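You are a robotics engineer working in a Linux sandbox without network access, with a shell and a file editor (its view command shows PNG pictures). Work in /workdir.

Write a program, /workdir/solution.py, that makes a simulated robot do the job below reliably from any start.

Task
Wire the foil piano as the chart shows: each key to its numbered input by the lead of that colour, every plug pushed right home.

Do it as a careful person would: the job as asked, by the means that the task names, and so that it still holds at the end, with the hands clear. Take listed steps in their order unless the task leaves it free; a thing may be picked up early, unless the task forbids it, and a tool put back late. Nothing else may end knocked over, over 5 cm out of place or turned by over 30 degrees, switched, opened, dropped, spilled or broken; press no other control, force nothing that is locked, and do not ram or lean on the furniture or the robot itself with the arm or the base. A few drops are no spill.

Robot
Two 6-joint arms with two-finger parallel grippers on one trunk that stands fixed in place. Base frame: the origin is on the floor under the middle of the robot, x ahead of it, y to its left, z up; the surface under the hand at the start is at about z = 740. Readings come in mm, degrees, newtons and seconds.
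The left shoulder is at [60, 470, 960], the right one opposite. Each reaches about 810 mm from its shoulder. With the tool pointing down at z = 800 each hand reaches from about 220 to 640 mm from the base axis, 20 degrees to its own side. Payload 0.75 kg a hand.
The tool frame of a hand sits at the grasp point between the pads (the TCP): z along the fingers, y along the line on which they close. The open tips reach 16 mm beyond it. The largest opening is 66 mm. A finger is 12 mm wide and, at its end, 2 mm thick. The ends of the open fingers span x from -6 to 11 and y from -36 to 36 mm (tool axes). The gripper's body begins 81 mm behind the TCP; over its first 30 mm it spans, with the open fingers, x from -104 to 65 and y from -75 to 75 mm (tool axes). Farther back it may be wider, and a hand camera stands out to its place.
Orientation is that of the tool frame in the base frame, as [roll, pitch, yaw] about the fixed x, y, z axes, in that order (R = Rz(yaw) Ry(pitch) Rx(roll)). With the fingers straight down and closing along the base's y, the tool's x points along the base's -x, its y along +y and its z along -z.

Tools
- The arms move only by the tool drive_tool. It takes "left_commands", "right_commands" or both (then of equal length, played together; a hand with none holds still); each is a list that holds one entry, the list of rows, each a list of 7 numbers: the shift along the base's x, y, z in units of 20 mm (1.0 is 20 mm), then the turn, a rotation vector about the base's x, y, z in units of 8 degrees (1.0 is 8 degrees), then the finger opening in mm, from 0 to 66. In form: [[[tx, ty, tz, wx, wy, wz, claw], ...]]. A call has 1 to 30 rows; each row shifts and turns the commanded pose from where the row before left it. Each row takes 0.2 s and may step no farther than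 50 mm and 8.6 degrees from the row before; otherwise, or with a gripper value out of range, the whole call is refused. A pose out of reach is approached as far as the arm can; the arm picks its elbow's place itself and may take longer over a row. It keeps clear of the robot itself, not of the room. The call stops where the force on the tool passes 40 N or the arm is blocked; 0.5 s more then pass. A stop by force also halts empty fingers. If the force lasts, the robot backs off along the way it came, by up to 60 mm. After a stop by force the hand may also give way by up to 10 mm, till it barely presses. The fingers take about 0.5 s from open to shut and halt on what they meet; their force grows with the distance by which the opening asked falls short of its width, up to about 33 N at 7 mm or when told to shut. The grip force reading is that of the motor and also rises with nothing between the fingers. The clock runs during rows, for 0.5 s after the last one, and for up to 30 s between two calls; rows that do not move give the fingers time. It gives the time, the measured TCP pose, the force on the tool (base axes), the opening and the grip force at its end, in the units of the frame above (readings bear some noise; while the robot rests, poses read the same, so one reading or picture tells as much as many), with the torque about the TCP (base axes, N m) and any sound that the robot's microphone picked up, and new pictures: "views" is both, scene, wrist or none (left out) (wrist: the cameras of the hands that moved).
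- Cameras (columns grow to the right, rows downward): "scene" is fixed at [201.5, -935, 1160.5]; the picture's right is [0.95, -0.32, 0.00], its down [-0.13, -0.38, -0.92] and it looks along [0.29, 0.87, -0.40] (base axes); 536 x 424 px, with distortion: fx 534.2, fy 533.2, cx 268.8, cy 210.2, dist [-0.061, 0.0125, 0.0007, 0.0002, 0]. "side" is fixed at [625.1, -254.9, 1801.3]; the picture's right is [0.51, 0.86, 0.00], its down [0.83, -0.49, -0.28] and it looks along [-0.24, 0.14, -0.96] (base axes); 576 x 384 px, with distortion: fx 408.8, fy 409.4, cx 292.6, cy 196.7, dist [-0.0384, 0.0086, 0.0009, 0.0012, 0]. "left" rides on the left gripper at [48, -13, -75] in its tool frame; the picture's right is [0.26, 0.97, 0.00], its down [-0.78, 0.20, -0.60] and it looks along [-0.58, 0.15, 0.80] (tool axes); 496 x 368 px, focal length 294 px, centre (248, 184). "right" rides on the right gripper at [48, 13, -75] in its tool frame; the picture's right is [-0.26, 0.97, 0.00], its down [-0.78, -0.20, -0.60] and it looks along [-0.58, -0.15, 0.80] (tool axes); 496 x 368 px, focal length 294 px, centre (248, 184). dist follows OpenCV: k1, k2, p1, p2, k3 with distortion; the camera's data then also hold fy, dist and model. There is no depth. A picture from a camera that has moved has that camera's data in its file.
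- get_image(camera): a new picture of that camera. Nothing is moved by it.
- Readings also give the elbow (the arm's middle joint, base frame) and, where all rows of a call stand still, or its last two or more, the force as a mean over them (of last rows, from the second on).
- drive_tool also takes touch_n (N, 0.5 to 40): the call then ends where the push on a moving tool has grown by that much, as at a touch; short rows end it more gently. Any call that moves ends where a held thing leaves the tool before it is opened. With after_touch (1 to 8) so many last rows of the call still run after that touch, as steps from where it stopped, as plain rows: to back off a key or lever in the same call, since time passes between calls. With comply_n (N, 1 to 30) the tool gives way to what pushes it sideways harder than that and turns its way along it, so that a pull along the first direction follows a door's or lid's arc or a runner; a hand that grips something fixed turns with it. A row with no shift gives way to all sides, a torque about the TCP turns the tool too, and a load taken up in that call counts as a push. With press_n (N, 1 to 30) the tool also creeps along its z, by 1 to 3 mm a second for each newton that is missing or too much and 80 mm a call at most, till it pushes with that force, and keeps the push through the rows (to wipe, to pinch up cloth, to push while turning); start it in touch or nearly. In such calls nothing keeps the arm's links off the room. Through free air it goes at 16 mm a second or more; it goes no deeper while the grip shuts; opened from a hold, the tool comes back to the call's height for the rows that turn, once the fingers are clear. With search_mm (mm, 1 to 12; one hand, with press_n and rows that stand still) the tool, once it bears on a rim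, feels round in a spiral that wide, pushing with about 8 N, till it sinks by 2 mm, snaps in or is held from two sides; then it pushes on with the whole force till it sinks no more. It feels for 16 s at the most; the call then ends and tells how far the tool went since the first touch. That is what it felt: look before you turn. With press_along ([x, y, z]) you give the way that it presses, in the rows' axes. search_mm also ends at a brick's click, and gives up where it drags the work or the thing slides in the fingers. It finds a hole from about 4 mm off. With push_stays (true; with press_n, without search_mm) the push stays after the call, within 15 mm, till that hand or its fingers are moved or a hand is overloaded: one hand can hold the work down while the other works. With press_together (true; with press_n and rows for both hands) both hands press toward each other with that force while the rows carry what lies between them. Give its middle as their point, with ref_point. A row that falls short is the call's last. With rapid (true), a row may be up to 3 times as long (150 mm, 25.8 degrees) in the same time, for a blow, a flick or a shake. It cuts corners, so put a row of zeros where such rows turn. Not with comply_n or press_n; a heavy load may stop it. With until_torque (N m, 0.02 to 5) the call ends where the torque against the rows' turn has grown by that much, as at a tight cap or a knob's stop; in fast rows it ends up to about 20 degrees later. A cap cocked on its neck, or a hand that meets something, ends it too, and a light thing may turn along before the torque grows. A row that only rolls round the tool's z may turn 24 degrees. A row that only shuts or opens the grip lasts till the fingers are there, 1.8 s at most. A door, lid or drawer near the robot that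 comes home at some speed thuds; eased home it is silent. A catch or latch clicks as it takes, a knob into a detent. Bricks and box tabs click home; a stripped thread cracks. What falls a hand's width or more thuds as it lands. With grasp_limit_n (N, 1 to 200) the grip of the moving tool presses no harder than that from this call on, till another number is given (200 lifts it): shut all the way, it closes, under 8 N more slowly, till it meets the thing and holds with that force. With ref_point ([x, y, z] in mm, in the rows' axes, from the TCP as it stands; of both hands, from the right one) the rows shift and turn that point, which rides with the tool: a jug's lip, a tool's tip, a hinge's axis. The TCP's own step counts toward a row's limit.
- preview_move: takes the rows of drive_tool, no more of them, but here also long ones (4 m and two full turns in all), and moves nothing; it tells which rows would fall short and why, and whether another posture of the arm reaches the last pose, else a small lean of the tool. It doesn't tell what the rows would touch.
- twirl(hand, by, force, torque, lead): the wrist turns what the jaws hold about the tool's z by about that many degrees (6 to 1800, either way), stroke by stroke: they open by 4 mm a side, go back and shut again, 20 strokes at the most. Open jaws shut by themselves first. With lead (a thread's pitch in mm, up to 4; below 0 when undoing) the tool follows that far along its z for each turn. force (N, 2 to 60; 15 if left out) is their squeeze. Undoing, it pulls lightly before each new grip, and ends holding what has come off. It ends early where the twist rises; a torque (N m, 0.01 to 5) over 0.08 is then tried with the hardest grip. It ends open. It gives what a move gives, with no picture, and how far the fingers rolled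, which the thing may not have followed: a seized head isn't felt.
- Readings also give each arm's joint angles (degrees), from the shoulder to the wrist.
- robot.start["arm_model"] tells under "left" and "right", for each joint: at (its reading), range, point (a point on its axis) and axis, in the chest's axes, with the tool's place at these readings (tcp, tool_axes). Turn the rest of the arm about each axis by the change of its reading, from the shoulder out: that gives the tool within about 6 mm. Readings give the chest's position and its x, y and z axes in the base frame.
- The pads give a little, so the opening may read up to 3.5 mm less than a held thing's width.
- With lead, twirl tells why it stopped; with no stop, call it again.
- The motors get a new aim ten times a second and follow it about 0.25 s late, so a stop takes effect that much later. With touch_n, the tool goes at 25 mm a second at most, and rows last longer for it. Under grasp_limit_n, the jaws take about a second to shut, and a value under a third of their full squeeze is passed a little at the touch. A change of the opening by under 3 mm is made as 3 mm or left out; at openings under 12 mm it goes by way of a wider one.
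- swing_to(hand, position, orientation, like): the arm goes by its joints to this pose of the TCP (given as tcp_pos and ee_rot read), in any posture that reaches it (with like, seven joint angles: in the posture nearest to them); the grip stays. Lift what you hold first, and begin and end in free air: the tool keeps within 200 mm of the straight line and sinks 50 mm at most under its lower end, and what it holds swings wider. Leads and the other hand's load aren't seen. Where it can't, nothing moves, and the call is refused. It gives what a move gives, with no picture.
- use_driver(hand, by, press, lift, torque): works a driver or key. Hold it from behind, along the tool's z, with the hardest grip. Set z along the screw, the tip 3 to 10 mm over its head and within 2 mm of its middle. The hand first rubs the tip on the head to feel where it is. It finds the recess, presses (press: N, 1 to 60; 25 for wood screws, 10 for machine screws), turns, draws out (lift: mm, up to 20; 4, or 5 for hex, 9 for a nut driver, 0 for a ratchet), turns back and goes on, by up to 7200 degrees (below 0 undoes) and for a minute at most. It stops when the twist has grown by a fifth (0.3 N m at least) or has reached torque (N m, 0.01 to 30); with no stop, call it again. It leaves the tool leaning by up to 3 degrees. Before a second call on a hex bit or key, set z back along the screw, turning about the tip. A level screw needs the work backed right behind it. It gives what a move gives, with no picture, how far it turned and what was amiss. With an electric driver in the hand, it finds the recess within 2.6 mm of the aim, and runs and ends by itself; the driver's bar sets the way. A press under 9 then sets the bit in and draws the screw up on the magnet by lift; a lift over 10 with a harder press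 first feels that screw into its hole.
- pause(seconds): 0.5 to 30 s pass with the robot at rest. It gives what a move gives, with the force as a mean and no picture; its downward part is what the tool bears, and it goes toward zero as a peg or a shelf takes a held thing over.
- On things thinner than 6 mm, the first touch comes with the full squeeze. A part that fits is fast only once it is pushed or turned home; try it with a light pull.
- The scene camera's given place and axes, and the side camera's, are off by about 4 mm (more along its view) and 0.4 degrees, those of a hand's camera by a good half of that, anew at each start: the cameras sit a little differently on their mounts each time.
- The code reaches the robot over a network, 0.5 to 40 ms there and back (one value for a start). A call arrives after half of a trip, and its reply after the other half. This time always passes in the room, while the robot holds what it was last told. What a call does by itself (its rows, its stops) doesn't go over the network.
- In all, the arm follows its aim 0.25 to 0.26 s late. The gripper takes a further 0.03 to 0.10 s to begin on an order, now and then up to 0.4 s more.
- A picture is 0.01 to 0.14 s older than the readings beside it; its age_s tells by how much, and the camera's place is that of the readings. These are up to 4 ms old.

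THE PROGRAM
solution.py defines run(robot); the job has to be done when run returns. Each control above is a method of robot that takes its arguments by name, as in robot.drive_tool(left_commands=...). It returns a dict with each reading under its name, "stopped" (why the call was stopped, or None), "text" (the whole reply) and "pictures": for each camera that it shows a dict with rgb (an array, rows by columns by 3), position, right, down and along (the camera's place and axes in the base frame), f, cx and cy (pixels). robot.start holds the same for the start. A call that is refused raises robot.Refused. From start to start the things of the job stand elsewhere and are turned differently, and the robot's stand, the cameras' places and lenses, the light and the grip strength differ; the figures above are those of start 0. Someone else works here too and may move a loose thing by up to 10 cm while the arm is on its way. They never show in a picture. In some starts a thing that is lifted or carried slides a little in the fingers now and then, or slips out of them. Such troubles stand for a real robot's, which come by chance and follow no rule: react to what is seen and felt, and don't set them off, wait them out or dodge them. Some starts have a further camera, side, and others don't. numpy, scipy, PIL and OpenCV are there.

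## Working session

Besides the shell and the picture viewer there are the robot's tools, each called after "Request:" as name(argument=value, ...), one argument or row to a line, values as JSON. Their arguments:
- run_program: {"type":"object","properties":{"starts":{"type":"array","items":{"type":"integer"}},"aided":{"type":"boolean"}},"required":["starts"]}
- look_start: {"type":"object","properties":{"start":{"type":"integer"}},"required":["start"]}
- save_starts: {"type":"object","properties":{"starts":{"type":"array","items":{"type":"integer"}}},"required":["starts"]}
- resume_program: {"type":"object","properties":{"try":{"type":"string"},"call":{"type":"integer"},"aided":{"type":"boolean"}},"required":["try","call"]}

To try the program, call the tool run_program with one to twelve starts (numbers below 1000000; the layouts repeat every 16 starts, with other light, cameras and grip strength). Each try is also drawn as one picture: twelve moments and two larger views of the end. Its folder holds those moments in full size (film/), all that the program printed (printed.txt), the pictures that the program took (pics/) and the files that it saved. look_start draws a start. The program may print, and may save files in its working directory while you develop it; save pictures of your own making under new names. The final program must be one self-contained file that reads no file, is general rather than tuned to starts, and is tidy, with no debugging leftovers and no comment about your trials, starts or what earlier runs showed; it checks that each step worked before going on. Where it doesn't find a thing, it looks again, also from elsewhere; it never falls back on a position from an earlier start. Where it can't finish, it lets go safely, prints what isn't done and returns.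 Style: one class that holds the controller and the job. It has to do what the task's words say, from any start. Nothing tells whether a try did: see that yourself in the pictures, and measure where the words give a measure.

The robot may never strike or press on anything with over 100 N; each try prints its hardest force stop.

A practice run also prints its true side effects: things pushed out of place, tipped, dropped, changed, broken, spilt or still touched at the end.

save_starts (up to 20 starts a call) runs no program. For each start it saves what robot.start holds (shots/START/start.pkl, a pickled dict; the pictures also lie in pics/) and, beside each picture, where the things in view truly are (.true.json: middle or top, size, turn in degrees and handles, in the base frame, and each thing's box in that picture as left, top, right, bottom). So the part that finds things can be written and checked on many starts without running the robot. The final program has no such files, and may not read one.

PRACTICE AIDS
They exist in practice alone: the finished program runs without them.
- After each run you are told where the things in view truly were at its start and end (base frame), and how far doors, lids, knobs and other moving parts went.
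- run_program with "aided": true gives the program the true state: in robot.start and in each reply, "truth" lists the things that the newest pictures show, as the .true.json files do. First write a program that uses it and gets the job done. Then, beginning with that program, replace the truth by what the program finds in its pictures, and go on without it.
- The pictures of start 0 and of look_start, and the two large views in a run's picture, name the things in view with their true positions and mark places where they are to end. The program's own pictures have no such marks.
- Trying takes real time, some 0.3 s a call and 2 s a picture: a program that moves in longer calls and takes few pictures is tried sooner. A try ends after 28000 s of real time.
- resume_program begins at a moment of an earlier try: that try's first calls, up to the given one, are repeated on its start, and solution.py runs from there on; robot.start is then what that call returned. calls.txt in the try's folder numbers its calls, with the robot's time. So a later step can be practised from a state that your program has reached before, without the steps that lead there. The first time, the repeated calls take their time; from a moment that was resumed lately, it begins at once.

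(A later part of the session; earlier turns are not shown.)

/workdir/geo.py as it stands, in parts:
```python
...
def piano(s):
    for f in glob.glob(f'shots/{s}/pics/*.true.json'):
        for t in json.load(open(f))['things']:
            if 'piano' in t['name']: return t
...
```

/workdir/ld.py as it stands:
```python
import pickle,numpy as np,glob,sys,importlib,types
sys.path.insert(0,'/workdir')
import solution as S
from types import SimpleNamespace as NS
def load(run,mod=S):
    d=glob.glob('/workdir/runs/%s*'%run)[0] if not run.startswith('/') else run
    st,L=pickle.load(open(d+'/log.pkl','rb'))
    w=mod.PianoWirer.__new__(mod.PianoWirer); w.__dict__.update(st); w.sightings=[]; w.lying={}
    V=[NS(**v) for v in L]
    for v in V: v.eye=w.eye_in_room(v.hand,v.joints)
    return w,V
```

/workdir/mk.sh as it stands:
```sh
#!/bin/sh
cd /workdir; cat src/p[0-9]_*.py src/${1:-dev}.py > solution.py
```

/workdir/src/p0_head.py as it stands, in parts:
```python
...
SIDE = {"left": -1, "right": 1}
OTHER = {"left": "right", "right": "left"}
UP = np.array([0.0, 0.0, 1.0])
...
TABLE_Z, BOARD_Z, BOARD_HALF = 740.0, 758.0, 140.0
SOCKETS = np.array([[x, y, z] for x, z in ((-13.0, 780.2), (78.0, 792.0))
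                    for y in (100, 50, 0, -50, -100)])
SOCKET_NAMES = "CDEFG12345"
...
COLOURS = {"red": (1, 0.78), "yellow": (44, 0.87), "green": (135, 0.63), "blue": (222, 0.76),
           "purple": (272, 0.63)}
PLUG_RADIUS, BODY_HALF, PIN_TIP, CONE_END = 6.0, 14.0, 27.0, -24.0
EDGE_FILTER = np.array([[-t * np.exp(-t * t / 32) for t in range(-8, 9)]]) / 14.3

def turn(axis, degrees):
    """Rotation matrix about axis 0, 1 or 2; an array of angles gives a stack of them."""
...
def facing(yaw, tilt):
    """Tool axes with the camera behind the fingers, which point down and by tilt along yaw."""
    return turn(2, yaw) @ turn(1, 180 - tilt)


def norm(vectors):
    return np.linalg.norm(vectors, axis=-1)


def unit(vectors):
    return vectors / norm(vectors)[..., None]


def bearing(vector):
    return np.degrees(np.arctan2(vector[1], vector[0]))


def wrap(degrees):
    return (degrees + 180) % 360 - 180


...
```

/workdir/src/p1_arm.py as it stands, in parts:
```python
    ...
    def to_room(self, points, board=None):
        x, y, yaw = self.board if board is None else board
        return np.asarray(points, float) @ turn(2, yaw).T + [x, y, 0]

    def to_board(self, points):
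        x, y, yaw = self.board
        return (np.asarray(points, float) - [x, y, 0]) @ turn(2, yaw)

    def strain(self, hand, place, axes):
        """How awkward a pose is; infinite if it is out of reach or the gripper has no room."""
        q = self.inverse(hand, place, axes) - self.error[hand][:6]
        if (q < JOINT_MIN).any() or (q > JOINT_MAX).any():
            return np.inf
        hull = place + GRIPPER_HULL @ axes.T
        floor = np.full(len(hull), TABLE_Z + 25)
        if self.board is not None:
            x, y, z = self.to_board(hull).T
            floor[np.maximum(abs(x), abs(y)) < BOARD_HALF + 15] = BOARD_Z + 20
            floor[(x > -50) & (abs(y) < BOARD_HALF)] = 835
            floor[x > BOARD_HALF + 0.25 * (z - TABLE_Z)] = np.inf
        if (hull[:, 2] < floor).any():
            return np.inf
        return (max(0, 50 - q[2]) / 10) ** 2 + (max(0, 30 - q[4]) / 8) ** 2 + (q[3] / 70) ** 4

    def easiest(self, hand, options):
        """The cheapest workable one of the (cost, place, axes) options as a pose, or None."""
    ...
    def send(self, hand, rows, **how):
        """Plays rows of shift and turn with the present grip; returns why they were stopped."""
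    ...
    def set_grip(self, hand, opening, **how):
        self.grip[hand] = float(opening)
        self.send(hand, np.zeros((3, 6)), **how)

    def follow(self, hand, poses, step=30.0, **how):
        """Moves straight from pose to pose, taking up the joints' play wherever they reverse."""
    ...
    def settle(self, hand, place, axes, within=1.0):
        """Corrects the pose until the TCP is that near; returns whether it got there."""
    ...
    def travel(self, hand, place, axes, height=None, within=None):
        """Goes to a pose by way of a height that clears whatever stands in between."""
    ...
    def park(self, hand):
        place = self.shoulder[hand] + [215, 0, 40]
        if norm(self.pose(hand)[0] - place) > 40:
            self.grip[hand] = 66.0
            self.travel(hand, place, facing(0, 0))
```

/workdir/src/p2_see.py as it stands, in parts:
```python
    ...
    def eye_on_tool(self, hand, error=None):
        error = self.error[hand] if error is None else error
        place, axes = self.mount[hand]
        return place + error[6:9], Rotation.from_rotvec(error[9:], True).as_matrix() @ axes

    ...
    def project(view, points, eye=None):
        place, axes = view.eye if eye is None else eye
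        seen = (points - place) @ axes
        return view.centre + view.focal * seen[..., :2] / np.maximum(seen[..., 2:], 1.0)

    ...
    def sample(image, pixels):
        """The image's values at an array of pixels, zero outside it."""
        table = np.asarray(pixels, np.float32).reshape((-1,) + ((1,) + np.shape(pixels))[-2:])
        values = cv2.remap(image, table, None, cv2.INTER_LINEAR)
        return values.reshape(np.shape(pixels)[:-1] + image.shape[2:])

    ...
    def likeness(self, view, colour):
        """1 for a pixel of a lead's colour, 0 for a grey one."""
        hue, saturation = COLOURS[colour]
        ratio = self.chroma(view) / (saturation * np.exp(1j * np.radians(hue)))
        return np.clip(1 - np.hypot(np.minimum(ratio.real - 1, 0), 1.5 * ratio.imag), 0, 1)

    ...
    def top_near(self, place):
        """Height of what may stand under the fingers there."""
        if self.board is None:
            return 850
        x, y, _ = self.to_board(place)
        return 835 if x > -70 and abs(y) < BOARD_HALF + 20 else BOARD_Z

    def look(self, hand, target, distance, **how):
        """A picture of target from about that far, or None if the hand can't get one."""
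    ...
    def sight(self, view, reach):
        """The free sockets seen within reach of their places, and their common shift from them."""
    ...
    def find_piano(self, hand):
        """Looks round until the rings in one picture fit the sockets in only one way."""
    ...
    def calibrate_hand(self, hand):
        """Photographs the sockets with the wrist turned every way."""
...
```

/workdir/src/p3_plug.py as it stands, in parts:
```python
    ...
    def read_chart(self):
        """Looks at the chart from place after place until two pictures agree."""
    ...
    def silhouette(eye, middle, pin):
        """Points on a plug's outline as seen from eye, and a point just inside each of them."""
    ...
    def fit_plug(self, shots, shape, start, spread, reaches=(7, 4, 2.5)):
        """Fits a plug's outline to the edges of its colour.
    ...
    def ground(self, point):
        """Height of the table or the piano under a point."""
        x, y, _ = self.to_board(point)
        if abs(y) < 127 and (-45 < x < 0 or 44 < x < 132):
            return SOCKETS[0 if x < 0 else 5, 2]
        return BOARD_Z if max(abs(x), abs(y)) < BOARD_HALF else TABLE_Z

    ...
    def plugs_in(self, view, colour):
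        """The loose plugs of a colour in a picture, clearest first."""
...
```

View /workdir/v/a.png

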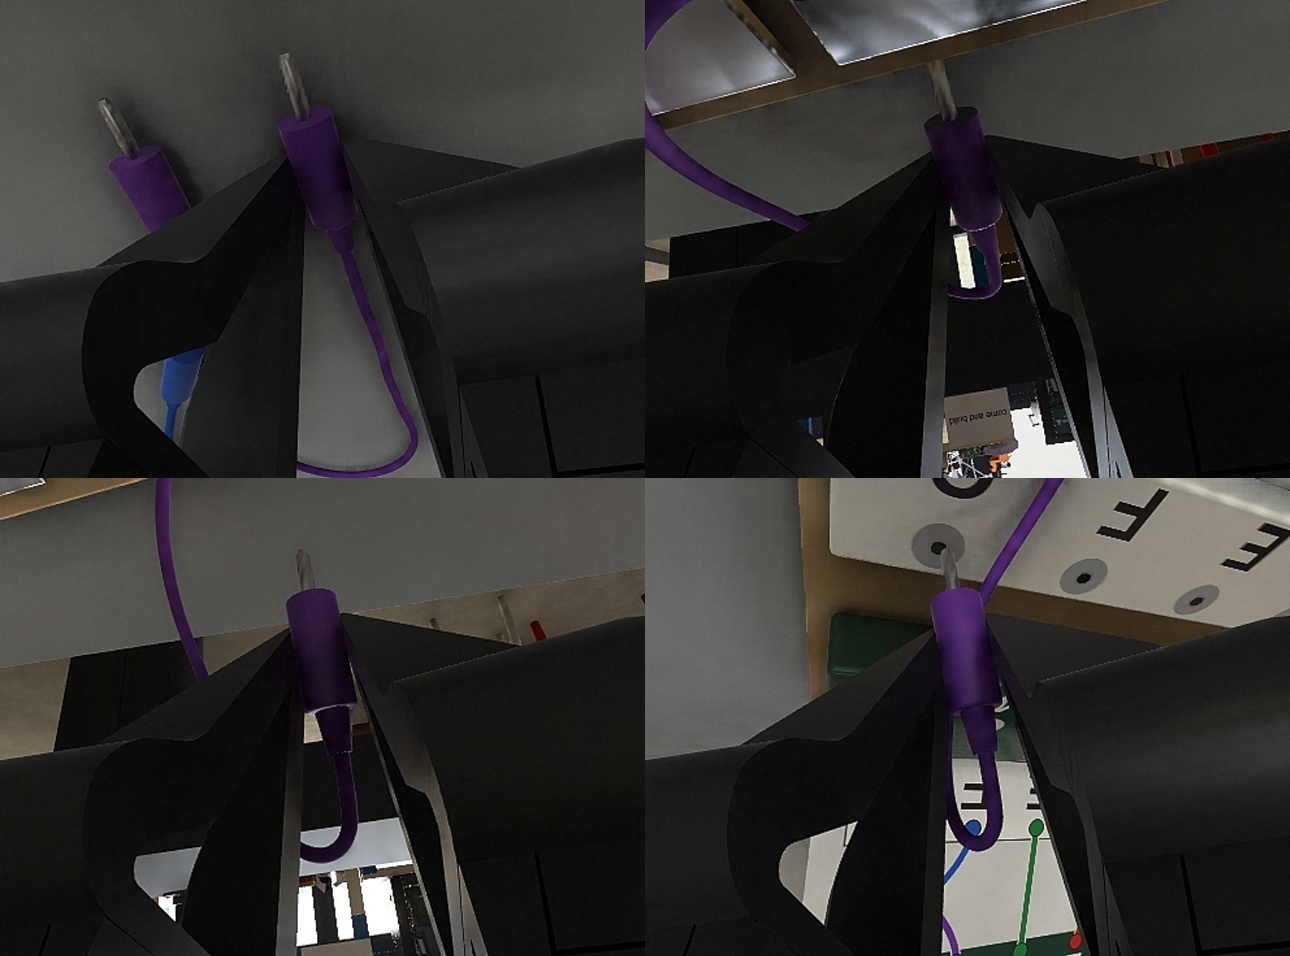

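```bash
cd /workdir && python3 - <<'E'
import re
s=open('src/p0_head.py').read()
s=s.replace('''EDGE_FILTER =''','''PADS = np.array([3.0, 0.0, 9.5])
EDGE_FILTER =''')
open('src/p0_head.py','w').write(s)
E
cat > src/p4_fetch.py <<'E'

    # ---------------------------------------------------------------- fetching a plug

    def look_down(self, point, distance, **how):
        """A picture of a place on the table by the nearer hand that can take one."""
        for hand in sorted(SIDE, key=lambda hand: norm(point - self.shoulder[hand])):
            view = self.look(hand, point, distance, lead=17, tilt=-12, **how)
            if view:
                return view
        return None

    def survey(self):
        """Notes where the leads lie on either side of the piano."""
        for y, x in ((240, -110), (240, 20), (400, 20), (400, -100),
                     (-240, -110), (-240, 20), (-360, 20), (-360, -100)):
            view = self.look_down(self.to_room([x, y, TABLE_Z]), 280)
            for colour in COLOURS if view else ():
                for plug in self.plugs_in(view, colour):
                    known = self.lying.get(colour)
                    if known is None or plug.quality > known.quality:
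                        self.lying[colour] = plug

    def loose_plugs(self, colour):
        """Yields the loose plugs of a colour, searching outward from where one was last seen."""
        spots = [self.to_room([x, y, TABLE_Z]) for x in (-130, 10, 140)
                 for y in (0, 190, -190, 350, -350, 510, -510) if (x, y) != (140, 0)]
        last = self.lying[colour].middle if colour in self.lying else spots[0]
        spots.sort(key=lambda spot: norm(spot - last))
        for distance, yaw in ((260, None), (200, 50), (200, -50)):
            for spot in [last] + spots:
                view = self.look_down(spot, distance, yaw=yaw)
                yield from self.plugs_in(view, colour) if view else ()

    def grasp_pose(self, hand, middle, pin):
        """The pose that takes a lying plug across, with its pin on the camera's side."""
        options = []
        for askew, tilt in itertools.product((0, -5, 5, -10, 10), (0, -8, 8, 16, 24)):
            axes = facing(bearing(-pin) + askew, tilt)
            options.append(((askew / 3) ** 2 + (tilt / 4) ** 2,
                            middle - 2 * pin - axes @ PADS, axes))
        return self.easiest(hand, options)

    def examine(self, hand, colour, plug):
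        """Brings the fingers over a plug and measures it from there; None if it isn't there."""
        self.park(OTHER[hand])
        self.grip[hand] = 66.0
        for _ in range(3):
            pose = self.grasp_pose(hand, plug.middle, plug.pin)
            if pose is None:
                return plug
            place = pose[0] + UP * max(45, self.top_near(pose[0]) + 30 - pose[0][2])
            self.travel(hand, place, pose[1], None if norm(place - self.pose(hand)[0]) > 60 else 0)
            seen = self.plugs_in(self.snap(hand), colour)
            if not seen:
                return None
            before, plug = plug, min(seen, key=lambda other: norm(other.middle - plug.middle))
            if norm(plug.middle - before.middle) < 12 and plug.pin @ before.pin > 0.95:
                break
        self.lying[colour] = plug
        return plug

    def lower(self, hand, place, axes, force):
        """Goes down gently to a pose; returns how far above it a touch has ended the way."""
        for _ in range(4):
            before = self.pose(hand)[0]
            stopped = self.follow(hand, [(place, axes)], 4, touch_n=force)
            now = self.pose(hand)[0]
            if not stopped or norm(now - before) < 2.5 or now[2] - place[2] < 4:
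                break
        return now[2] - place[2]

    def pick(self, hand, plug):
        """Takes the plug from above and lifts it; returns whether the fingers hold something."""
        place, axes = self.grasp_pose(hand, plug.middle, plug.pin)
        resting = self.ground(plug.middle) + PLUG_RADIUS
        if plug.middle[2] < resting + 5:
            place = place + UP * (resting - 1.5 - plug.middle[2])
        self.grip[hand] = 25.0
        self.follow(hand, [(place + 24 * UP, axes)], 15)
        self.settle(hand, place + 16 * UP, axes, 1.0)
        if self.lower(hand, place, axes, 5) < 7:
            self.set_grip(hand, 0, grasp_limit_n=200)
        self.follow(hand, [(place + 50 * UP, axes)], 10)
        return self.holding(hand)

    def holding(self, hand):
        return self.grip[hand] == 0 and 8 < self.reading[hand + "_opening"] < 17

    @staticmethod
    def held_shape(x):
        pin = turn(1, x[3]) @ turn(0, x[4]) @ UP
        return x[:3] + x[5] * pin, pin

    def held_plug(self, hand, colour):
        """The plug in the fingers, in the tool's frame; lean is its angle to their direction."""
        if not self.holding(hand):
            return None
        view, eye = self.snap(hand), self.eye_on_tool(hand)
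        shot = view, eye, self.likeness(view, colour), np.ones(view.rgb.shape[:2], np.float32)

        def mismatch(x):
            rim, inside = (self.project(view, points, eye)
                           for points in self.silhouette(eye[0], *self.held_shape(x)))
            step = 3 * unit(rim - inside)
            return (self.sample(shot[2], rim + step) - self.sample(shot[2], rim - step)).mean()

        guesses = [min((np.r_[PADS + [0, y, 0], lean, 0, ahead] for lean in leans
                        for y in (-0.8, 0.8) for ahead in np.arange(-8, 12, 1.5)), key=mismatch)
                   for leans in (range(0, 61, 6), range(66, 131, 8))]
        x, quality = max((self.fit_plug([shot], self.held_shape, guess,
                                        np.array([2, 1.5, 2, 15, 3, 4]), (9, 5, 3))
                          for guess in guesses), key=lambda fit: fit[1])
        middle, pin = self.held_shape(x)
        if quality < 0.4:
            return None
        return SimpleNamespace(middle=middle, pin=pin, lean=x[3], view=view, quality=quality,
                               tip=middle + PIN_TIP * pin)

    def resting_pose(self, hand, socket):
        """A place beside the piano, or on its foil, from where the other hand can take over."""
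        options = []
        for x, y, yaw in itertools.product((-125, -90, -60), range(-260, 261, 20),
                                           range(0, 360, 30)):
            middle, pin = self.to_room([x, y, 0]), turn(2, self.board[2] + yaw)[:, 0]
            on_foil = abs(y) < 110 and x == -90
            if on_foil or abs(y) > 175:
                middle[2] = self.ground(middle) + PLUG_RADIUS
                axes = facing(bearing(-pin), 0)
                place = middle - 2 * pin - axes @ PADS
                cost = (5 * on_foil + (wrap(yaw - 180) / 90) ** 2 + abs(y - SOCKETS[socket, 1]) / 99
                        + 2 * self.strain(OTHER[hand], place, axes))
                options.append((cost, place, axes))
        return self.easiest(hand, options)

    def let_go(self, hand, opening=24):
        """Opens the fingers and draws them back."""
        self.set_grip(hand, opening, grasp_limit_n=200)
        place, axes = self.pose(hand)
        back = place - 25 * axes[:, 2] + 10 * UP
        self.follow(hand, [(back, axes), (back + 40 * UP, axes)], 12)

    def lay_down(self, hand, place, axes):
        """Puts the held plug down where this pose would pick it up."""
        self.travel(hand, place + 22 * UP, axes, 850)
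        self.lower(hand, place + UP, axes, 5)
        self.let_go(hand)
E
cat > src/p5_insert.py <<'E'

    # ---------------------------------------------------------------- swivel and push home

    def swivel_pose(self, spot, length, slant, tilt):
        """The pose that has the pin's tip at the piano's front edge, slant off the vertical."""
        y, askew = spot
        yaw = self.board[2] + 180 + askew
        pads = self.to_room([-BOARD_HALF - 2, y, TABLE_Z + 9]) + length * (
            turn(2, yaw) @ turn(1, slant) @ UP)
        axes = facing(yaw, tilt)
        return pads - axes @ PADS, axes

    def swivel_spot(self, hand, socket):
        """The handiest (place along the front edge, yaw against it), or None if there is none."""
        def cost(spot):
            return abs(spot[0] - SOCKETS[socket, 1]) / 100 + (spot[1] / 10) ** 2 + sum(
                self.strain(hand, *self.swivel_pose(spot, 29, slant, tilt))
                for slant, tilt in ((52, 38), (-8, 30)))
        spot = min(itertools.product(range(-120, 121, 20), (0, -10, 10, -20, 20)), key=cost)
        return spot if cost(spot) < np.inf else None

    def swivel(self, hand, colour, held, spot, lean):
        """Pushes the pin against the front edge in a light grip until the plug has that lean."""
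        length = (held.tip - PADS) @ held.pin
        slant, tilt = held.lean - 38, 38
        place, axes = self.swivel_pose(spot, length, slant, tilt)
        away = self.to_room([-1, 0, 0], (0, 0, self.board[2]))
        if not self.travel(hand, place + 6 * away + 25 * UP, axes, 830):
            return None
        self.settle(hand, place + 5 * away, axes, 1.0)
        self.set_grip(hand, 0, grasp_limit_n=3)
        end, end_tilt = lean - 30, 30
        for _ in range(3):
            poses = [self.swivel_pose(spot, length, slant + share * (end - slant),
                                      tilt + share * (end_tilt - tilt))
                     for share in np.linspace(0, 1, 7)]
            if self.follow(hand, poses, 2.5):
                break
            held = self.held_plug(hand, colour)
            if held is None or held.lean < lean + 4:
                break
            slant, tilt, end = end, end_tilt, end - min(10, held.lean - lean)
        self.set_grip(hand, 0, grasp_limit_n=200)
        place, axes = self.pose(hand)
        self.follow(hand, [(place + 6 * away + 4 * UP, axes), (place + 8 * away + 50 * UP, axes)])
        return self.held_plug(hand, colour)

    def plug_pose(self, socket, tip, pin, yaw, above=0.0):
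        """The pose that holds a plug upright with its tip that far above a socket."""
        lean, skew = bearing(pin[[2, 0]]), np.degrees(np.arcsin(pin[1]))
        axes = turn(2, yaw) @ turn(1, 180) @ turn(0, skew) @ turn(1, -lean)
        return self.to_room(SOCKETS[socket]) + above * UP - axes @ tip, axes

    def plug_yaw(self, hand, socket, tip, pin):
        """The handiest yaw for pushing the plug in, or None if the hand doesn't reach."""
        def cost(yaw):
            return (wrap(yaw - self.board[2]) / 60) ** 2 + sum(
                self.strain(hand, *self.plug_pose(socket, tip, pin, yaw, above))
                for above in (-14, 45))
        yaw = min(range(-180, 180, 10), key=cost)
        return yaw if cost(yaw) < np.inf else None

    def lean_for(self, hand, socket):
        """A lean of the plug with which this hand can serve a socket, or None."""
        if self.swivel_spot(hand, socket) is None:
            return None
        for lean in (30, 34, 26):
            pins = turn(1, lean + np.array([-4, 4])) @ UP
            if all(self.plug_yaw(hand, socket, PADS + 29 * pin, pin) is not None for pin in pins):
                return lean
        return None

    def insert(self, hand, colour, held, socket):
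        """Carries the plug over a socket and pushes it home; returns whether it went in."""
        yaw = self.plug_yaw(hand, socket, held.tip, held.pin)
        if yaw is None:
            return False
        if not self.travel(hand, *self.plug_pose(socket, held.tip, held.pin, yaw, 18), 875):
            return False
        held = self.held_plug(hand, colour)
        if held is None:
            return False
        found, shift = self.sight(held.view, 6)
        self.say('hover', sorted(found), shift)
        for above in (8, 2):
            self.settle(hand, *self.plug_pose(socket, held.tip, held.pin, yaw, above), 0.7)
        self.probe('before', hand, colour, held, socket)
        for force in (16, 28):
            self.send(hand, np.zeros((10, 6)), press_n=force, search_mm=5, press_along=[0, 0, -1])
            self.play[hand] = np.zeros(6)
            snapped = "snap" in self.reading["text"]
            held = self.held_plug(hand, colour) or held
            place, axes = self.pose(hand)
            depth = SOCKETS[socket, 2] - (place + axes @ held.tip)[2]
            self.probe('pushed %d snap %s depth %.1f' % (force, snapped, depth), hand, colour, held, socket)
            if snapped:
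                self.let_go(hand)
                return True
        place, axes = self.pose(hand)
        self.follow(hand, [(place + 45 * UP, axes)], 8)
        return False

    # ---------------------------------------------------------------- the job

    def fetch(self, colour, socket):
        """Picks up a plug of a colour, if possible with a hand that can serve the socket."""
        hands = sorted(SIDE, key=lambda hand: self.lean_for(hand, socket) is None)
        for plug in self.loose_plugs(colour):
            for hand in hands:
                if plug and self.grasp_pose(hand, plug.middle, plug.pin):
                    plug = self.examine(hand, colour, plug)
                    if plug and self.grasp_pose(hand, plug.middle, plug.pin):
                        self.probe('examined', hand, colour, plug, None)
                        self.pick(hand, plug)
                        return hand
        return None

    def connect(self, colour, socket):
        """Gets a plug of a colour into a socket; returns whether that worked."""
        for _ in range(5):
            hand = self.fetch(colour, socket)
            if hand is None:
                return False
            held, lean = self.held_plug(hand, colour), self.lean_for(hand, socket)
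            self.probe('picked', hand, colour, held, socket)
            if held and lean:
                held = self.swivel(hand, colour, held, self.swivel_spot(hand, socket), lean)
                self.probe('swivelled', hand, colour, held, socket)
                if held and self.insert(hand, colour, held, socket):
                    self.filled[socket] = colour
                    return True
            if self.holding(hand):
                pose = self.resting_pose(hand, socket)
                self.say('lay down', hand, self.to_board(pose[0]))
                self.lay_down(hand, *pose)
                self.lying[colour].middle = pose[0]
        return False

    def work(self):
        if not (self.find_piano("right") or self.find_piano("left")):
            print("Not done: the piano wasn't found.")
            return
        for hand in ("right", "left"):
            self.calibrate_hand(hand)
        wiring = self.read_chart()
        self.say('chart', wiring)
        self.survey()
        order = sorted(wiring, key=lambda colour: abs(self.to_board(self.lying[colour].middle)[1])
                       if colour in self.lying else np.inf)
        self.mark()
        for colour in order:
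            for socket in wiring[colour]:
                self.say('---', colour, SOCKET_NAMES[socket])
                if not self.connect(colour, socket):
                    self.say('FAILED')
                    break
        for hand in SIDE:
            self.park(hand)
E
cat > src/dev.py <<'E'


import pickle, time, traceback
np.set_printoptions(precision=1, suppress=True, linewidth=200)
class Dev(PianoWirer):
    def __init__(s, robot):
        super().__init__(robot); s.log=[]; s.truth=robot.start.get('truth'); s.calls=0; s.lines=[]; s.piano=None
        class W:
            Refused=robot.Refused
            def __getattr__(w,k): return getattr(robot,k)
            def get_image(w,**kw):
                r=robot.get_image(**kw); s.calls+=1; s.truth=r.get('truth')
                for t in s.truth or []:
                    if 'piano' in t['name']: s.piano=t
                return r
            def drive_tool(w,**kw):
                r=robot.drive_tool(**kw); s.calls+=1
                h=[l for l in r['text'].split('\n') if 'heard' in l or 'went since' in l]
                if (r['stopped'] and 'touch_n' not in kw) or h: s.say('   drive',r['stopped'],h)
                return r
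        s.robot=W()
    def say(s,*a):
        s.lines.append('%d/%d t%d '%(s.calls,len(s.log),s.reading['clock'])+' '.join(map(str,a)))
    def snap(s,hand):
        v=super().snap(hand); v.truth=s.truth; v.n=len(s.log); v.call=s.calls; v.filled=dict(s.filled); v.grip=s.grip[hand]; s.log.append(v); return v
    def mark(s): s.say('mark', s.board, s.error)
    def probe(s,tag,hand,colour,plug,socket):
        if plug is None: return s.say(tag,hand,'NONE',s.reading[hand+'_opening'])
        place,axes=s.pose(hand)
        if hasattr(plug,'lean'):
            m,p=place+axes@plug.middle,axes@plug.pin; txt='lean %.1f mid %s op %.1f'%(plug.lean,plug.middle,s.reading[hand+'_opening'])
            if socket is not None and tag[:6] in('before','pushed'): txt+=' tip-sock %s'%(s.to_board(place+axes@plug.tip)-SOCKETS[socket])
        else: m,p=plug.middle,plug.pin; txt='at %s yaw %.0f slope %.0f'%(s.to_board(m),wrap(bearing(p)-s.board[2]),np.degrees(np.arcsin(p[2])))
        if s.truth and s.piano and tag!='before':
            c=np.r_[s.piano['centre'][:2],0]; B=turn(2,s.piano['yaw']+90)
            T=[((np.array(t['centre'])-c)@B,t) for t in s.truth if t['name']==colour+' plug']
            if T:
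                me=s.to_board(m+1.5*p); a,t=min(T,key=lambda a:norm(a[0]-me))
                txt+=' | err %s tilt %.0f true %s'%(me-a,np.degrees(np.arccos(-p[2])),t['tilt'])
        s.say(tag,hand[0],'q %.2f'%plug.quality,txt)
    def save(s):
        st={k:getattr(s,k) for k in ('error','board','mount','shoulder','filled','white','former_boards')}
        L=[dict(vars(v)) for v in s.log]
        for v in L: v['rgb']=None
        pickle.dump((st,L),open('log.pkl','wb')); open('trace.txt','w').write('\n'.join(s.lines)+'\n')
def run(robot):
    s=Dev(robot); t0=time.process_time()
    try: s.work()
    except Exception: s.say(traceback.format_exc()); print('EXC')
    finally:
        print('filled',len(s.filled),'calls',s.calls,'pics',len(s.log),'cpu %.0f'%(time.process_time()-t0),'clock',s.reading['clock']); s.save()
E
./mk.sh dev && cat > t11.py <<'E'
from ld import *
from geo import piano
import time
w,V=load('012_start112'); w.error={h:np.zeros(12) for h in S.SIDE}
for s in range(16):
    t=piano(s); w.board=np.r_[t['centre'][:2],t['yaw']+90]; t0=time.time()
    print(s,w.board,end=' ')
    for h in S.SIDE:
        print(h,w.swivel_spot(h,0),w.swivel_spot(h,4),[w.lean_for(h,k) or 0 for k in range(10)],end=' ')
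    p=w.resting_pose('left',2); print(p and (w.to_board(p[0]).round(),round(S.bearing(p[1][:,0]))),'%.1f'%(time.time()-t0))
E
python3 t11.py
```

```text
0 [ 509. -148.    6.] left None None [0, 0, 0, 0, 0, 0, 0, 0, 0, 0] right None None [0, 0, 0, 0, 0, 0, 0, 0, 0, 0] (array([-121.,  177.,  756.]), 156) 0.3
1 [403.  -1.  -4.] left None None [0, 0, 0, 0, 0, 0, 0, 0, 0, 0] right None None [0, 0, 0, 0, 0, 0, 0, 0, 0, 0] (array([-85.,  -0., 774.]), 176) 0.4
2 [ 438. -179.    3.] left None None [0, 0, 0, 0, 0, 0, 0, 0, 0, 0] right None None [0, 0, 0, 0, 0, 0, 0, 0, 0, 0] (array([-120.,  180.,  756.]), -177) 0.3
3 [423. -64.   5.] left None None [0, 0, 0, 0, 0, 0, 0, 0, 0, 0] right None None [0, 0, 0, 0, 0, 0, 0, 0, 0, 0] (array([-85.,  40., 774.]), -175) 0.4
4 [ 487. -137.    3.] left None None [0, 0, 0, 0, 0, 0, 0, 0, 0, 0] right None None [0, 0, 0, 0, 0, 0, 0, 0, 0, 0] (array([-122.,  176.,  756.]), 123) 0.4
5 [436.  10.   4.] left None None [0, 0, 0, 0, 0, 0, 0, 0, 0, 0] right None None [0, 0, 0, 0, 0, 0, 0, 0, 0, 0] (array([-85.,  -0., 774.]), -176) 0.4
6 [405.  43.  -2.] left None None [0, 0, 0, 0, 0, 0, 0, 0, 0, 0] right None None [0, 0, 0, 0, 0, 0, 0, 0, 0, 0] (array([-85., -20., 774.]), 178) 0.4
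7 [421. -53.   4.] left None None [0, 0, 0, 0, 0, 0, 0, 0, 0, 0] right None None [0, 0, 0, 0, 0, 0, 0, 0, 0, 0] (array([-85.,  20., 774.]), -176) 0.4
8 [ 444. -116.    7.] left None None [0, 0, 0, 0, 0, 0, 0, 0, 0, 0] right None None [0, 0, 0, 0, 0, 0, 0, 0, 0, 0] (array([-120.,  180.,  756.]), -173) 0.4
9 [452.   4.   5.] left None None [0, 0, 0, 0, 0, 0, 0, 0, 0, 0] right None None [0, 0, 0, 0, 0, 0, 0, 0, 0, 0] (array([-85.,   0., 774.]), -175) 0.3
10 [ 457. -115.   10.] left None None [0, 0, 0, 0, 0, 0, 0, 0, 0, 0] right None None [0, 0, 0, 0, 0, 0, 0, 0, 0, 0] (array([-120.,  180.,  756.]), -170) 0.3
11 [396. -80.  -3.] left None None [0, 0, 0, 0, 0, 0, 0, 0, 0, 0] right None None [0, 0, 0, 0, 0, 0, 0, 0, 0, 0] (array([-85.,  40., 774.]), 177) 0.4
12 [464. -52.  -4.] left None None [0, 0, 0, 0, 0, 0, 0, 0, 0, 0] right None None [0, 0, 0, 0, 0, 0, 0, 0, 0, 0] (array([-85.,  40., 774.]), 176) 0.4
13 [482. -79.  -1.] left None None [0, 0, 0, 0, 0, 0, 0, 0, 0, 0] right None None [0, 0, 0, 0, 0, 0, 0, 0, 0, 0] (array([-86.,  78., 774.]), 149) 0.4
14 [408. -18.   1.] left None None [0, 0, 0, 0, 0, 0, 0, 0, 0, 0] right None None [0, 0, 0, 0, 0, 0, 0, 0, 0, 0] (array([-85.,   0., 774.]), -179) 0.4
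15 [435.   3.   4.] left None None [0, 0, 0, 0, 0, 0, 0, 0, 0, 0] right None None [0, 0, 0, 0, 0, 0, 0, 0, 0, 0] (array([-85.,  -0., 774.]), -176) 0.4
```

```bash
cd /workdir && python3 - <<'E'
s=open('src/p1_arm.py').read()
s=s.replace('''            floor[(x > -50) & (abs(y) < BOARD_HALF)] = 835
''','''            floor[(x > -55) & (abs(y) < BOARD_HALF)] = 802
            floor[(x > -30) & (abs(y) < BOARD_HALF)] = 835
''')
open('src/p1_arm.py','w').write(s)
E
./mk.sh dev; python3 t11.py
```

```text
0 [ 509. -148.    6.] left None None [0, 0, 0, 0, 0, 0, 0, 0, 0, 0] right (80, 0) (-100, 0) [30, 30, 30, 30, 30, 30, 30, 30, 30, 30] (array([-121.,  177.,  756.]), 156) 0.5
1 [403.  -1.  -4.] left (100, 0) (-20, 0) [30, 30, 30, 30, 30, 30, 30, 30, 30, 0] right (0, 0) (-100, 0) [30, 30, 30, 30, 30, 0, 30, 30, 30, 30] (array([-85.,  -0., 774.]), 176) 0.7
2 [ 438. -179.    3.] left None None [0, 0, 0, 0, 0, 0, 0, 0, 0, 0] right (100, 0) (-100, 0) [30, 30, 30, 30, 30, 30, 30, 30, 30, 30] (array([-120.,  180.,  756.]), -177) 0.5
3 [423. -64.   5.] left (100, 0) (60, 0) [30, 30, 30, 34, 0, 30, 30, 34, 0, 0] right (60, 0) (-100, 0) [30, 30, 30, 30, 30, 30, 30, 30, 30, 30] (array([-85.,  40., 774.]), -175) 0.7
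4 [ 487. -137.    3.] left None None [0, 0, 0, 0, 0, 0, 0, 0, 0, 0] right (80, 0) (-100, 0) [30, 30, 30, 30, 30, 30, 30, 30, 30, 30] (array([-122.,  176.,  756.]), 123) 0.5
5 [436.  10.   4.] left (100, 0) (0, 0) [30, 30, 30, 30, 30, 30, 30, 30, 34, 0] right (-20, 0) (-100, 0) [30, 30, 30, 30, 30, 0, 0, 30, 30, 30] (array([-85.,  -0., 774.]), -176) 0.7
6 [405.  43.  -2.] left (100, 0) (-60, 0) [30, 30, 30, 30, 30, 30, 30, 30, 30, 30] right (-40, 0) (-100, 0) [0, 30, 30, 30, 30, 0, 0, 30, 30, 30] (array([-85., -20., 774.]), 178) 0.7
7 [421. -53.   4.] left (100, 0) (60, 0) [30, 30, 30, 30, 0, 30, 30, 30, 0, 0] right (60, 0) (-100, 0) [30, 30, 30, 30, 30, 30, 30, 30, 30, 30] (array([-85.,  20., 774.]), -176) 0.7
8 [ 444. -116.    7.] left (120, 0) (120, 0) [30, 30, 0, 0, 0, 30, 0, 0, 0, 0] right (100, 0) (-100, 0) [30, 30, 30, 30, 30, 30, 30, 30, 30, 30] (array([-120.,  180.,  756.]), -173) 0.7
9 [452.   4.   5.] left (100, 0) (20, 0) [30, 30, 30, 30, 34, 30, 30, 30, 0, 0] right (-20, 0) (-100, 0) [34, 30, 30, 30, 30, 0, 0, 30, 30, 30] (array([-85.,   0., 774.]), -175) 0.7
10 [ 457. -115.   10.] left (120, 0) (120, 0) [30, 30, 0, 0, 0, 30, 0, 0, 0, 0] right (100, 0) (-100, 0) [30, 30, 30, 30, 30, 30, 30, 30, 30, 30] (array([-120.,  180.,  756.]), -170) 0.7
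11 [396. -80.  -3.] left (100, 0) (60, 0) [30, 30, 30, 30, 0, 30, 30, 34, 0, 0] right (80, 0) (-100, 0) [30, 30, 30, 30, 30, 30, 30, 30, 30, 30] (array([-85.,  40., 774.]), 177) 0.7
12 [464. -52.  -4.] left (100, 0) (80, 0) [30, 30, 30, 34, 0, 30, 34, 0, 0, 0] right (20, 0) (-100, 0) [30, 30, 30, 30, 30, 0, 30, 30, 30, 30] (array([-85.,  40., 774.]), 176) 0.7
13 [482. -79.  -1.] left (120, 0) (120, 0) [30, 30, 34, 0, 0, 30, 0, 0, 0, 0] right (20, 0) (-100, 0) [30, 30, 30, 30, 30, 0, 30, 30, 30, 30] (array([-86.,  78., 774.]), 149) 0.7
14 [408. -18.   1.] left (100, 0) (20, 0) [30, 30, 30, 30, 30, 30, 30, 30, 34, 0] right (20, 0) (-100, 0) [30, 30, 30, 30, 30, 0, 30, 30, 30, 30] (array([-85.,   0., 774.]), -179) 0.7
15 [435.   3.   4.] left (100, 0) (20, 0) [30, 30, 30, 30, 30, 30, 30, 30, 34, 0] right (-20, 0) (-100, 0) [30, 30, 30, 30, 30, 0, 0, 30, 30, 30] (array([-85.,  -0., 774.]), -176) 0.7
```

Request:
run_program(
  starts=[1],
  aided=true,
)

```text
start 1: the program ran to its end; ended at 2374 s after 1073 calls; force stops 0; side effects: none; picture: runs/013_start1/film.png
truly, at the start (base frame, mm): red patch lead middle [569.0, 294.0, 744.0]; red plug middle [462.0, 306.0, 749.0], turned 95.0 degrees; red plug middle [461.0, 263.0, 746.0], turned 100.0 degrees; yellow patch lead middle [407.0, 287.0, 743.0]; yellow plug middle [301.0, 256.0, 746.0], turned 117.0 degrees; yellow plug middle [319.0, 220.0, 746.0], turned 117.0 degrees; green patch lead middle [555.0, 400.0, 743.0]; green plug middle [454.0, 415.0, 746.0], turned 89.0 degrees; green plug middle [440.0, 379.0, 746.0], turned 98.0 degrees; blue patch lead middle [555.0, -300.0, 743.0]; blue plug middle [450.0, -270.0, 746.0], turned 84.0 degrees; blue plug middle [446.0, -309.0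, 746.0], turned 84.0 degrees; purple patch lead middle [527.0, -228.0, 743.0]; purple plug middle [426.0, -185.0, 746.0], turned 77.0 degrees; purple plug middle [417.0, -224.0, 746.0], turned 77.0 degrees; foil piano middle [403.0, -1.0, 766.0], turned -94.0 degrees
truly, at the end (base frame, mm): red patch lead middle [340.0, 93.0, 787.0]; red plug middle [418.0, 76.0, 769.0], turned 174.0 degrees; red plug middle [316.0, 46.0, 770.0], turned -111.0 degrees; yellow patch lead middle [365.0, 67.0, 780.0]; yellow plug middle [327.0, 70.0, 773.0], turned -54.0 degrees; yellow plug middle [311.0, 77.0, 769.0], turned 149.0 degrees; green patch lead middle [408.0, -46.0, 790.0]; green plug middle [411.0, 1.0, 774.0], turned -172.0 degrees; green plug middle [380.0, -34.0, 791.0], turned 60.0 degrees; blue patch lead middle [350.0, -63.0, 789.0]; blue plug middle [325.0, -47.0, 769.0], turned 138.0 degrees; blue plug middle [382.0, -46.0, 792.0], turned -8.0 degrees; purple patch lead middle [373.0, -78.0, 775.0]; purple plug middle [328.0, -186.0, 747.0], turned -48.0 degrees; purple plug middle [281.0, -39.0, 769.0], turned 3.0 degrees; small servo middle [316.0, -615.0, 756.0], turned -90.0 degrees
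filled 1 calls 1073 pics 209 cpu 64 clock 2374.3
```

```bash
cd /workdir; cut -c1-230 runs/013_start1/trace.txt | head -70; ls runs/013_start1; ls runs/013_start1/pics | wc -l
```

```text
56/24 t115 chart {'red': (0, 6), 'yellow': (1, 5), 'green': (2, 7), 'blue': (3, 9), 'purple': (4, 8)}
73/32 t146 mark [410.7  -5.6  -4.5] {'left': array([-0.3,  0.3, -0.6,  1.7, -1.5, -1. , -0.4, -0.4, -2.1, -0.3,  0. ,  0. ]), 'right': array([-0.2,  0.1,  0.1, -1. , -0.3,  1.2,  0.2, -0.5,  1.4, -0. , -0. ,  0. ])}
73/32 t146 --- purple G
78/34 t156 examined r q 0.98 at [  28.8 -221.4  745.5] yaw 172 slope -12 | err [-2.1  0.3 -0.8] tilt 78 true 90
84/35 t164 picked r q 0.78 lean 101.5 mid [ 5.8 -0.1 10.2] op 10.8 | err [-1.8  0.2 -0.2] tilt 102 true 92
95/37 t186 swivelled r q 0.74 lean 12.7 mid [ 6.4 -0.1 12.9] op 11.0 | err [-1.2  1.1  0.1] tilt 18 true 1
99/38 t196 hover [3, 4] [0.  0.3 0. ]
109/38 t210 before r q 0.85 lean 18.1 mid [6.8 0.5 9.3] op 11.0 tip-sock [-0.2  0.6  2. ]
110/38 t210    drive stopped in row 10 (right hand): it sank and bears again, or is held from two sides; the commanded pose is now the measured one ['the right tool went since the first touch: [-5.6, 0.0, -7.2]']
111/39 t220 pushed 16 snap False depth 6.2 r q 0.89 lean 14.4 mid [5.6 0.4 9. ] op 11.0 tip-sock [-0.2  0.3 -6.2] | err [-5.9  1.1  3.4] tilt 6 true 2
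112/39 t220    drive None ['the right tool went since the first touch: [-2.2, -1.0, -0.8]']
113/40 t237 pushed 28 snap False depth 6.5 r q 0.80 lean 13.3 mid [4.9 0.4 9.3] op 11.0 tip-sock [-0.5  0.3 -6.5] | err [-5.2  0.3  2.9] tilt 9 true 4
114/40 t240 lay down right [-85.  -40.  773.5]
128/42 t274 examined l q 0.93 at [-81.5 -41.7 770. ] yaw -136 slope -13 | err [-7.6 -0.7 -2.3] tilt 77 true 75
134/43 t282 picked l q 0.76 lean 71.8 mid [ 3.1 -0.3 12. ] op 11.0 | err [-7.1 -0.4 -4. ] tilt 71 true 75
148/45 t307 swivelled left NONE 11.0
148/45 t307 lay down left [-85.  -40.  773.5]
166/47 t359 examined l q 1.00 at [-80.5 -44.5 770.7] yaw 165 slope -12 | err [-7.9 -2.2 -1.6] tilt 78 true 74
176/48 t372 picked l q 0.83 lean 73.7 mid [ 6.  -0.4 14. ] op 10.8 | err [-7.  -1.9 -2.6] tilt 74 true 75
192/51 t399 swivelled l q 0.65 lean 42.6 mid [-4.4 -0.7  0.9] op 11.0 | err [-4.2  1.4  2.5] tilt 12 true 6
196/52 t410 hover [] [0. 0. 0.]
206/52 t424 before l q 0.65 lean 48.7 mid [-7.6 -0.   8.2] op 11.0 tip-sock [0.4 0.1 2.5]
207/52 t424    drive None ['the left tool went since the first touch: [-2.2, 1.6, -1.0]']
208/53 t443 pushed 16 snap False depth 3.3 l q 0.72 lean 7.7 mid [-2.  -0.8  2.4] op 11.0 tip-sock [ 9.3 -0.8 -3.3] | err [-12.3  -2.8  -0.3] tilt 42 true 33
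209/53 t443    drive None ['the left tool went since the first touch: [5.9, -1.2, 0.7]']
210/54 t459 pushed 28 snap False depth 2.4 l q 0.72 lean 6.9 mid [-2.1 -0.7  2.8] op 11.0 tip-sock [16.  -1.7 -2.4] | err [-11.9  -3.   -0.6] tilt 43 true 35
211/54 t462 lay down left [-85.  -40.  773.5]
228/56 t510 examined l q 1.00 at [-77.3 -42.8 770.2] yaw -174 slope -13 | err [-7.7 -1.3 -2.2] tilt 77 true 75
236/57 t521 picked l q 0.78 lean 72.6 mid [ 4.3 -0.4 12.9] op 10.8 | err [-7.3 -1.8 -4. ] tilt 73 true 76
254/61 t551 swivelled l q 0.63 lean 103.4 mid [ 3.8 -0.8  8.1] op 11.0 | err [-8.8  1.8 -0.9] tilt 73 true 77
254/61 t551 lay down left [-85.  -40.  773.5]
272/63 t603 examined l q 0.89 at [-97.6 -34.9 765.5] yaw 121 slope -12 | err [-7.2 -2.  -3.8] tilt 78 true 90
281/63 t616 picked left NONE 25.3
281/63 t616 FAILED
281/63 t616 --- yellow D
286/65 t626 examined l q 0.89 at [-122.   248.4  750.4] yaw -149 slope -12 | err [ 0.5 -1.8  4. ] tilt 78 true 90
296/66 t640 picked l q 0.80 lean 98.5 mid [ 3.4 -0.9  8.7] op 10.8 | err [ 1.6 -0.2  1. ] tilt 99 true 91
309/68 t665 swivelled l q 0.63 lean 57.7 mid [ 1.8 -0.4 11.3] op 11.0 | err [-7.7  1.7 -1.3] tilt 28 true 8
313/69 t678 hover [0] [-3.6 -4.4  0. ]
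320/69 t689 before l q 0.85 lean 18.7 mid [ 4.  -0.5  9.9] op 11.0 tip-sock [ 0.  -0.9 -0.4]
321/69 t689    drive stopped in row 10 (left hand): it sank and bears again, or is held from two sides; the commanded pose is now the measured one ['the left tool went since the first touch: [-2.2, 2.6, -6.0]']
322/70 t704 pushed 16 snap False depth 1.2 l q 0.85 lean 20.4 mid [ 6.4 -1.5  2.6] op 11.0 tip-sock [-3.9 -4.4 -1.2] | err [-8.  -6.4  3.5] tilt 1 true 10
323/70 t704    drive None ['the left tool went since the first touch: [2.1, 0.9, -0.9]']
324/71 t722 pushed 28 snap False depth 2.4 l q 0.83 lean 23.4 mid [ 5.8 -1.5  3. ] op 11.0 tip-sock [-2.2 -3.7 -2.4] | err [-7.2 -6.2  3.2] tilt 4 true 16
325/71 t724 lay down left [-85.7  37.5 773.5]
336/73 t746 examined l q 0.78 at [-87.5  49.6 768.3] yaw 94 slope -12 | err [-5.6 -2.6 -1. ] tilt 78 true 90
347/74 t762 picked l q 0.76 lean 73.3 mid [ 5.  -0.7 13.3] op 10.8 | err [-5.8 -2.2 -4.4] tilt 74 true 90
360/76 t783 swivelled l q 0.72 lean 17.6 mid [ 1.8 -0.9  2.9] op 11.0 | err [-6.8  1.4 -3. ] tilt 12 true 1
364/77 t793 hover [0, 1, 2] [-4.1 -3.6  0. ]
366/77 t797 before l q 0.72 lean 26.3 mid [ 2.  -1.   0.2] op 11.0 tip-sock [-0.1 -0.2  2.3]
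367/77 t797    drive stopped in row 10 (left hand): it sank and bears again, or is held from two sides; the commanded pose is now the measured one ['the left tool went since the first touch: [5.1, -0.4, -9.3]']
368/78 t810 pushed 16 snap False depth 6.3 l q 0.70 lean 65.5 mid [-3.6 -1.1  5.7] op 10.8 tip-sock [-3.4  0.5 -6.3] | err [-5.3 -4.4 -1. ] tilt 38 true 55
369/78 t810    drive stopped in row 10 (left hand): it sank and bears again, or is held from two sides; the commanded pose is now the measured one ['the left tool went since the first touch: [12.4, -2.2, -16.7]']
370/79 t814 pushed 28 snap False depth 24.0 l q 0.70 lean 65.5 mid [-3.6 -1.1  5.7] op 8.6 tip-sock [ 11.7  -3.6 -24. ] | err [-4.2 -5.6 -6.1] tilt 36 true 87
371/79 t816 lay down left [-85.7  37.5 773.5]
382/81 t841 examined l q 0.89 at [-86.7 191.2 750.3] yaw 138 slope -11 | err [-2.  -1.9  4. ] tilt 79 true 90
388/82 t849 picked l q 0.80 lean 97.0 mid [ 2.1 -1.2  8.7] op 11.0 | err [-1.5 -1.8  1. ] tilt 97 true 88
402/84 t873 swivelled l q 0.83 lean 16.2 mid [ 4.2 -0.8  8.9] op 11.0 | err [-6.5  2.  -2.6] tilt 14 true 14
406/85 t883 hover [0, 1] [-3.5 -3.6  0. ]
412/85 t896 before l q 0.48 lean 78.9 mid [ 7.7 -1.5  9.7] op 11.0 tip-sock [ 0.5 -0.1  2.4]
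413/85 t896    drive None ['the left tool went since the first touch: [6.1, -0.4, -1.9]']
414/86 t914 pushed 16 snap False depth -12.6 l q 0.85 lean 13.8 mid [ 3.6 -0.5  8.9] op 11.0 tip-sock [31.9  8.4 12.6] | err [-3.1 -3.8 -0.1] tilt 67 true 63
415/86 t914    drive None ['the left tool went since the first touch: [-1.2, 8.8, 3.0]']
416/87 t931 pushed 28 snap False depth -17.8 l q 0.76 lean 12.3 mid [ 3.9 -0.7  8. ] op 11.0 tip-sock [29.5 17.5 17.8] | err [-4.1 -3.1  0.8] tilt 70 true 65
417/87 t933 lay down left [-85.7  37.5 773.5]
429/89 t960 examined l q 0.78 at [-68.5  53.7 764.3] yaw 65 slope -2 | err [-5.5 -2.7 -4.7] tilt 88 true 90
437/89 t972 picked left NONE 25.1
442/91 t984 examined l q 0.80 at [-67.5  52.5 762.8] yaw 67 slope -9 | err [-4.7 -3.  -6.4] tilt 81 true 90
450/91 t996 picked left NONE 25.3
450/91 t996 FAILED
calls.txt
film
film.png
log.pkl
pics
printed.txt
solution.py
trace.txt
426
```

```bash
cd /workdir && ls -la --time-style=full-iso src/p4_fetch.py solution.py runs/013_start1 | cut -c24-; head -5 runs/013_start1/calls.txt | cut -c1-200; sed -n '78,114p' runs/013_start1/calls.txt | cut -c1-170; ls runs/013_start1/pics | sed -n '70,90p' | tr '\n' ' '
```

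```text
t 53428 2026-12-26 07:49:30.183730434 +0000 solution.py
t  7328 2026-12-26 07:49:11.261936504 +0000 src/p4_fetch.py



nt    4096 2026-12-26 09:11:44.942145442 +0000 .
nt    4096 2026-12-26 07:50:58.093941010 +0000 ..
nt   25009 1970-01-01 00:00:00.000000000 +0000 calls.txt
nt    4096 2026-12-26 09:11:44.838145438 +0000 film
nt 1134979 1970-01-01 00:00:00.000000000 +0000 film.png
nt  627228 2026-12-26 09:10:08.326141367 +0000 log.pkl
nt   20480 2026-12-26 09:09:07.550679151 +0000 pics
nt      49 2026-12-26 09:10:08.317614605 +0000 printed.txt
nt   53428 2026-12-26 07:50:58.100931477 +0000 solution.py
nt   19860 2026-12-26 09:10:08.332354375 +0000 trace.txt
1 5.0 s drive_tool
2 7.5 s drive_tool
3 7.5 s get_image
4 10.2 s drive_tool
5 10.2 s get_image
78 156.8 s get_image
79 158.6 s drive_tool
80 159.9 s drive_tool
81 161.4 s drive_tool
82 162.7 s drive_tool
83 164.8 s drive_tool
84 164.8 s get_image
85 171.5 s drive_tool
86 173.1 s drive_tool
87 174.8 s drive_tool
88 176.1 s drive_tool
89 177.4 s drive_tool
90 178.5 s drive_tool
91 183.6 s drive_tool
92 183.6 s get_image
93 184.9 s drive_tool
94 186.6 s drive_tool
95 186.6 s get_image
96 193.3 s drive_tool
97 194.8 s drive_tool
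98 196.6 s drive_tool
99 196.6 s get_image
100 198.5 s drive_tool
101 199.8 s drive_tool
102 201.1 s drive_tool
103 202.4 s drive_tool
104 203.7 s drive_tool
105 205.0 s drive_tool
106 206.3 s drive_tool
107 207.7 s drive_tool
108 209.0 s drive_tool
109 210.3 s drive_tool
110 220.3 s drive_tool
111 220.3 s get_image
112 237.6 s drive_tool
113 237.6 s get_image
114 240.1 s drive_tool
090_right.png 092_right.json 092_right.png 095_right.json 095_right.png 098_right.json 098_right.png 1006_left.json 1006_left.png 1009_left.json 1009_left.png 1013_left.json 1013_left.png 1021_left.json 1021_left.png 1025_left.json 1025_left.png 1027_left.json 1027_left.png 1029_left.json 1029_left.png 
```

```bash
cd /workdir && ls -l --time-style=+%T runs/013_start1/pics/*.png | awk '{print $6,$7}' | sed 's#runs/013_start1/pics/##' | sort | awk 'NR%8==1' | tr '\n' ' '; echo; for r in runs/012_*; do echo $r $(date -r $r/solution.py +%T) $(date -r $r/printed.txt +%T) $(tail -1 $r/calls.txt); done; nproc; uptime
```

```text
00:00:00 000_left.png 00:00:00 014_right.png 00:00:00 041_left.png 00:00:00 064_left.png 00:00:00 085_right.png 00:00:00 1013_left.png 00:00:00 1038_left.png 00:00:00 1086_left.png 00:00:00 1136_left.png 00:00:00 163_left.png 00:00:00 228_left.png 00:00:00 290_left.png 00:00:00 350_left.png 00:00:00 404_left.png 00:00:00 448_left.png 00:00:00 493_left.png 00:00:00 544_right.png 00:00:00 591_right.png 00:00:00 625_right.png 00:00:00 679_right.png 00:00:00 722_left.png 00:00:00 762_left.png 00:00:00 815_left.png 00:00:00 866_left.png 00:00:00 915_left.png 00:00:00 963_left.png 00:00:00 981_left.png 
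runs/012_start112 07:31:55 07:33:42 72 147.7 s get_image
runs/012_start113 07:30:54 07:33:12 75 152.1 s get_image
runs/012_start114 07:30:51 07:33:06 67 143.6 s get_image
runs/012_start115 07:30:45 07:32:51 78 149.2 s get_image
runs/012_start116 07:29:40 07:31:58 70 145.3 s get_image
runs/012_start117 07:32:00 07:33:48 76 149.2 s get_image
runs/012_start118 07:29:40 07:32:06 79 154.7 s get_image
runs/012_start119 07:29:42 07:32:13 75 150.4 s get_image
runs/012_start120 07:31:53 07:33:38 69 144.7 s get_image
runs/012_start121 07:29:37 07:31:53 74 142.2 s get_image
runs/012_start122 07:30:54 07:33:05 71 144.8 s get_image
runs/012_start123 07:32:04 07:33:58 78 157.7 s get_image
2
 09:12:18 up  2:44,  0 users,  load average: 0.15, 0.04, 0.01
```

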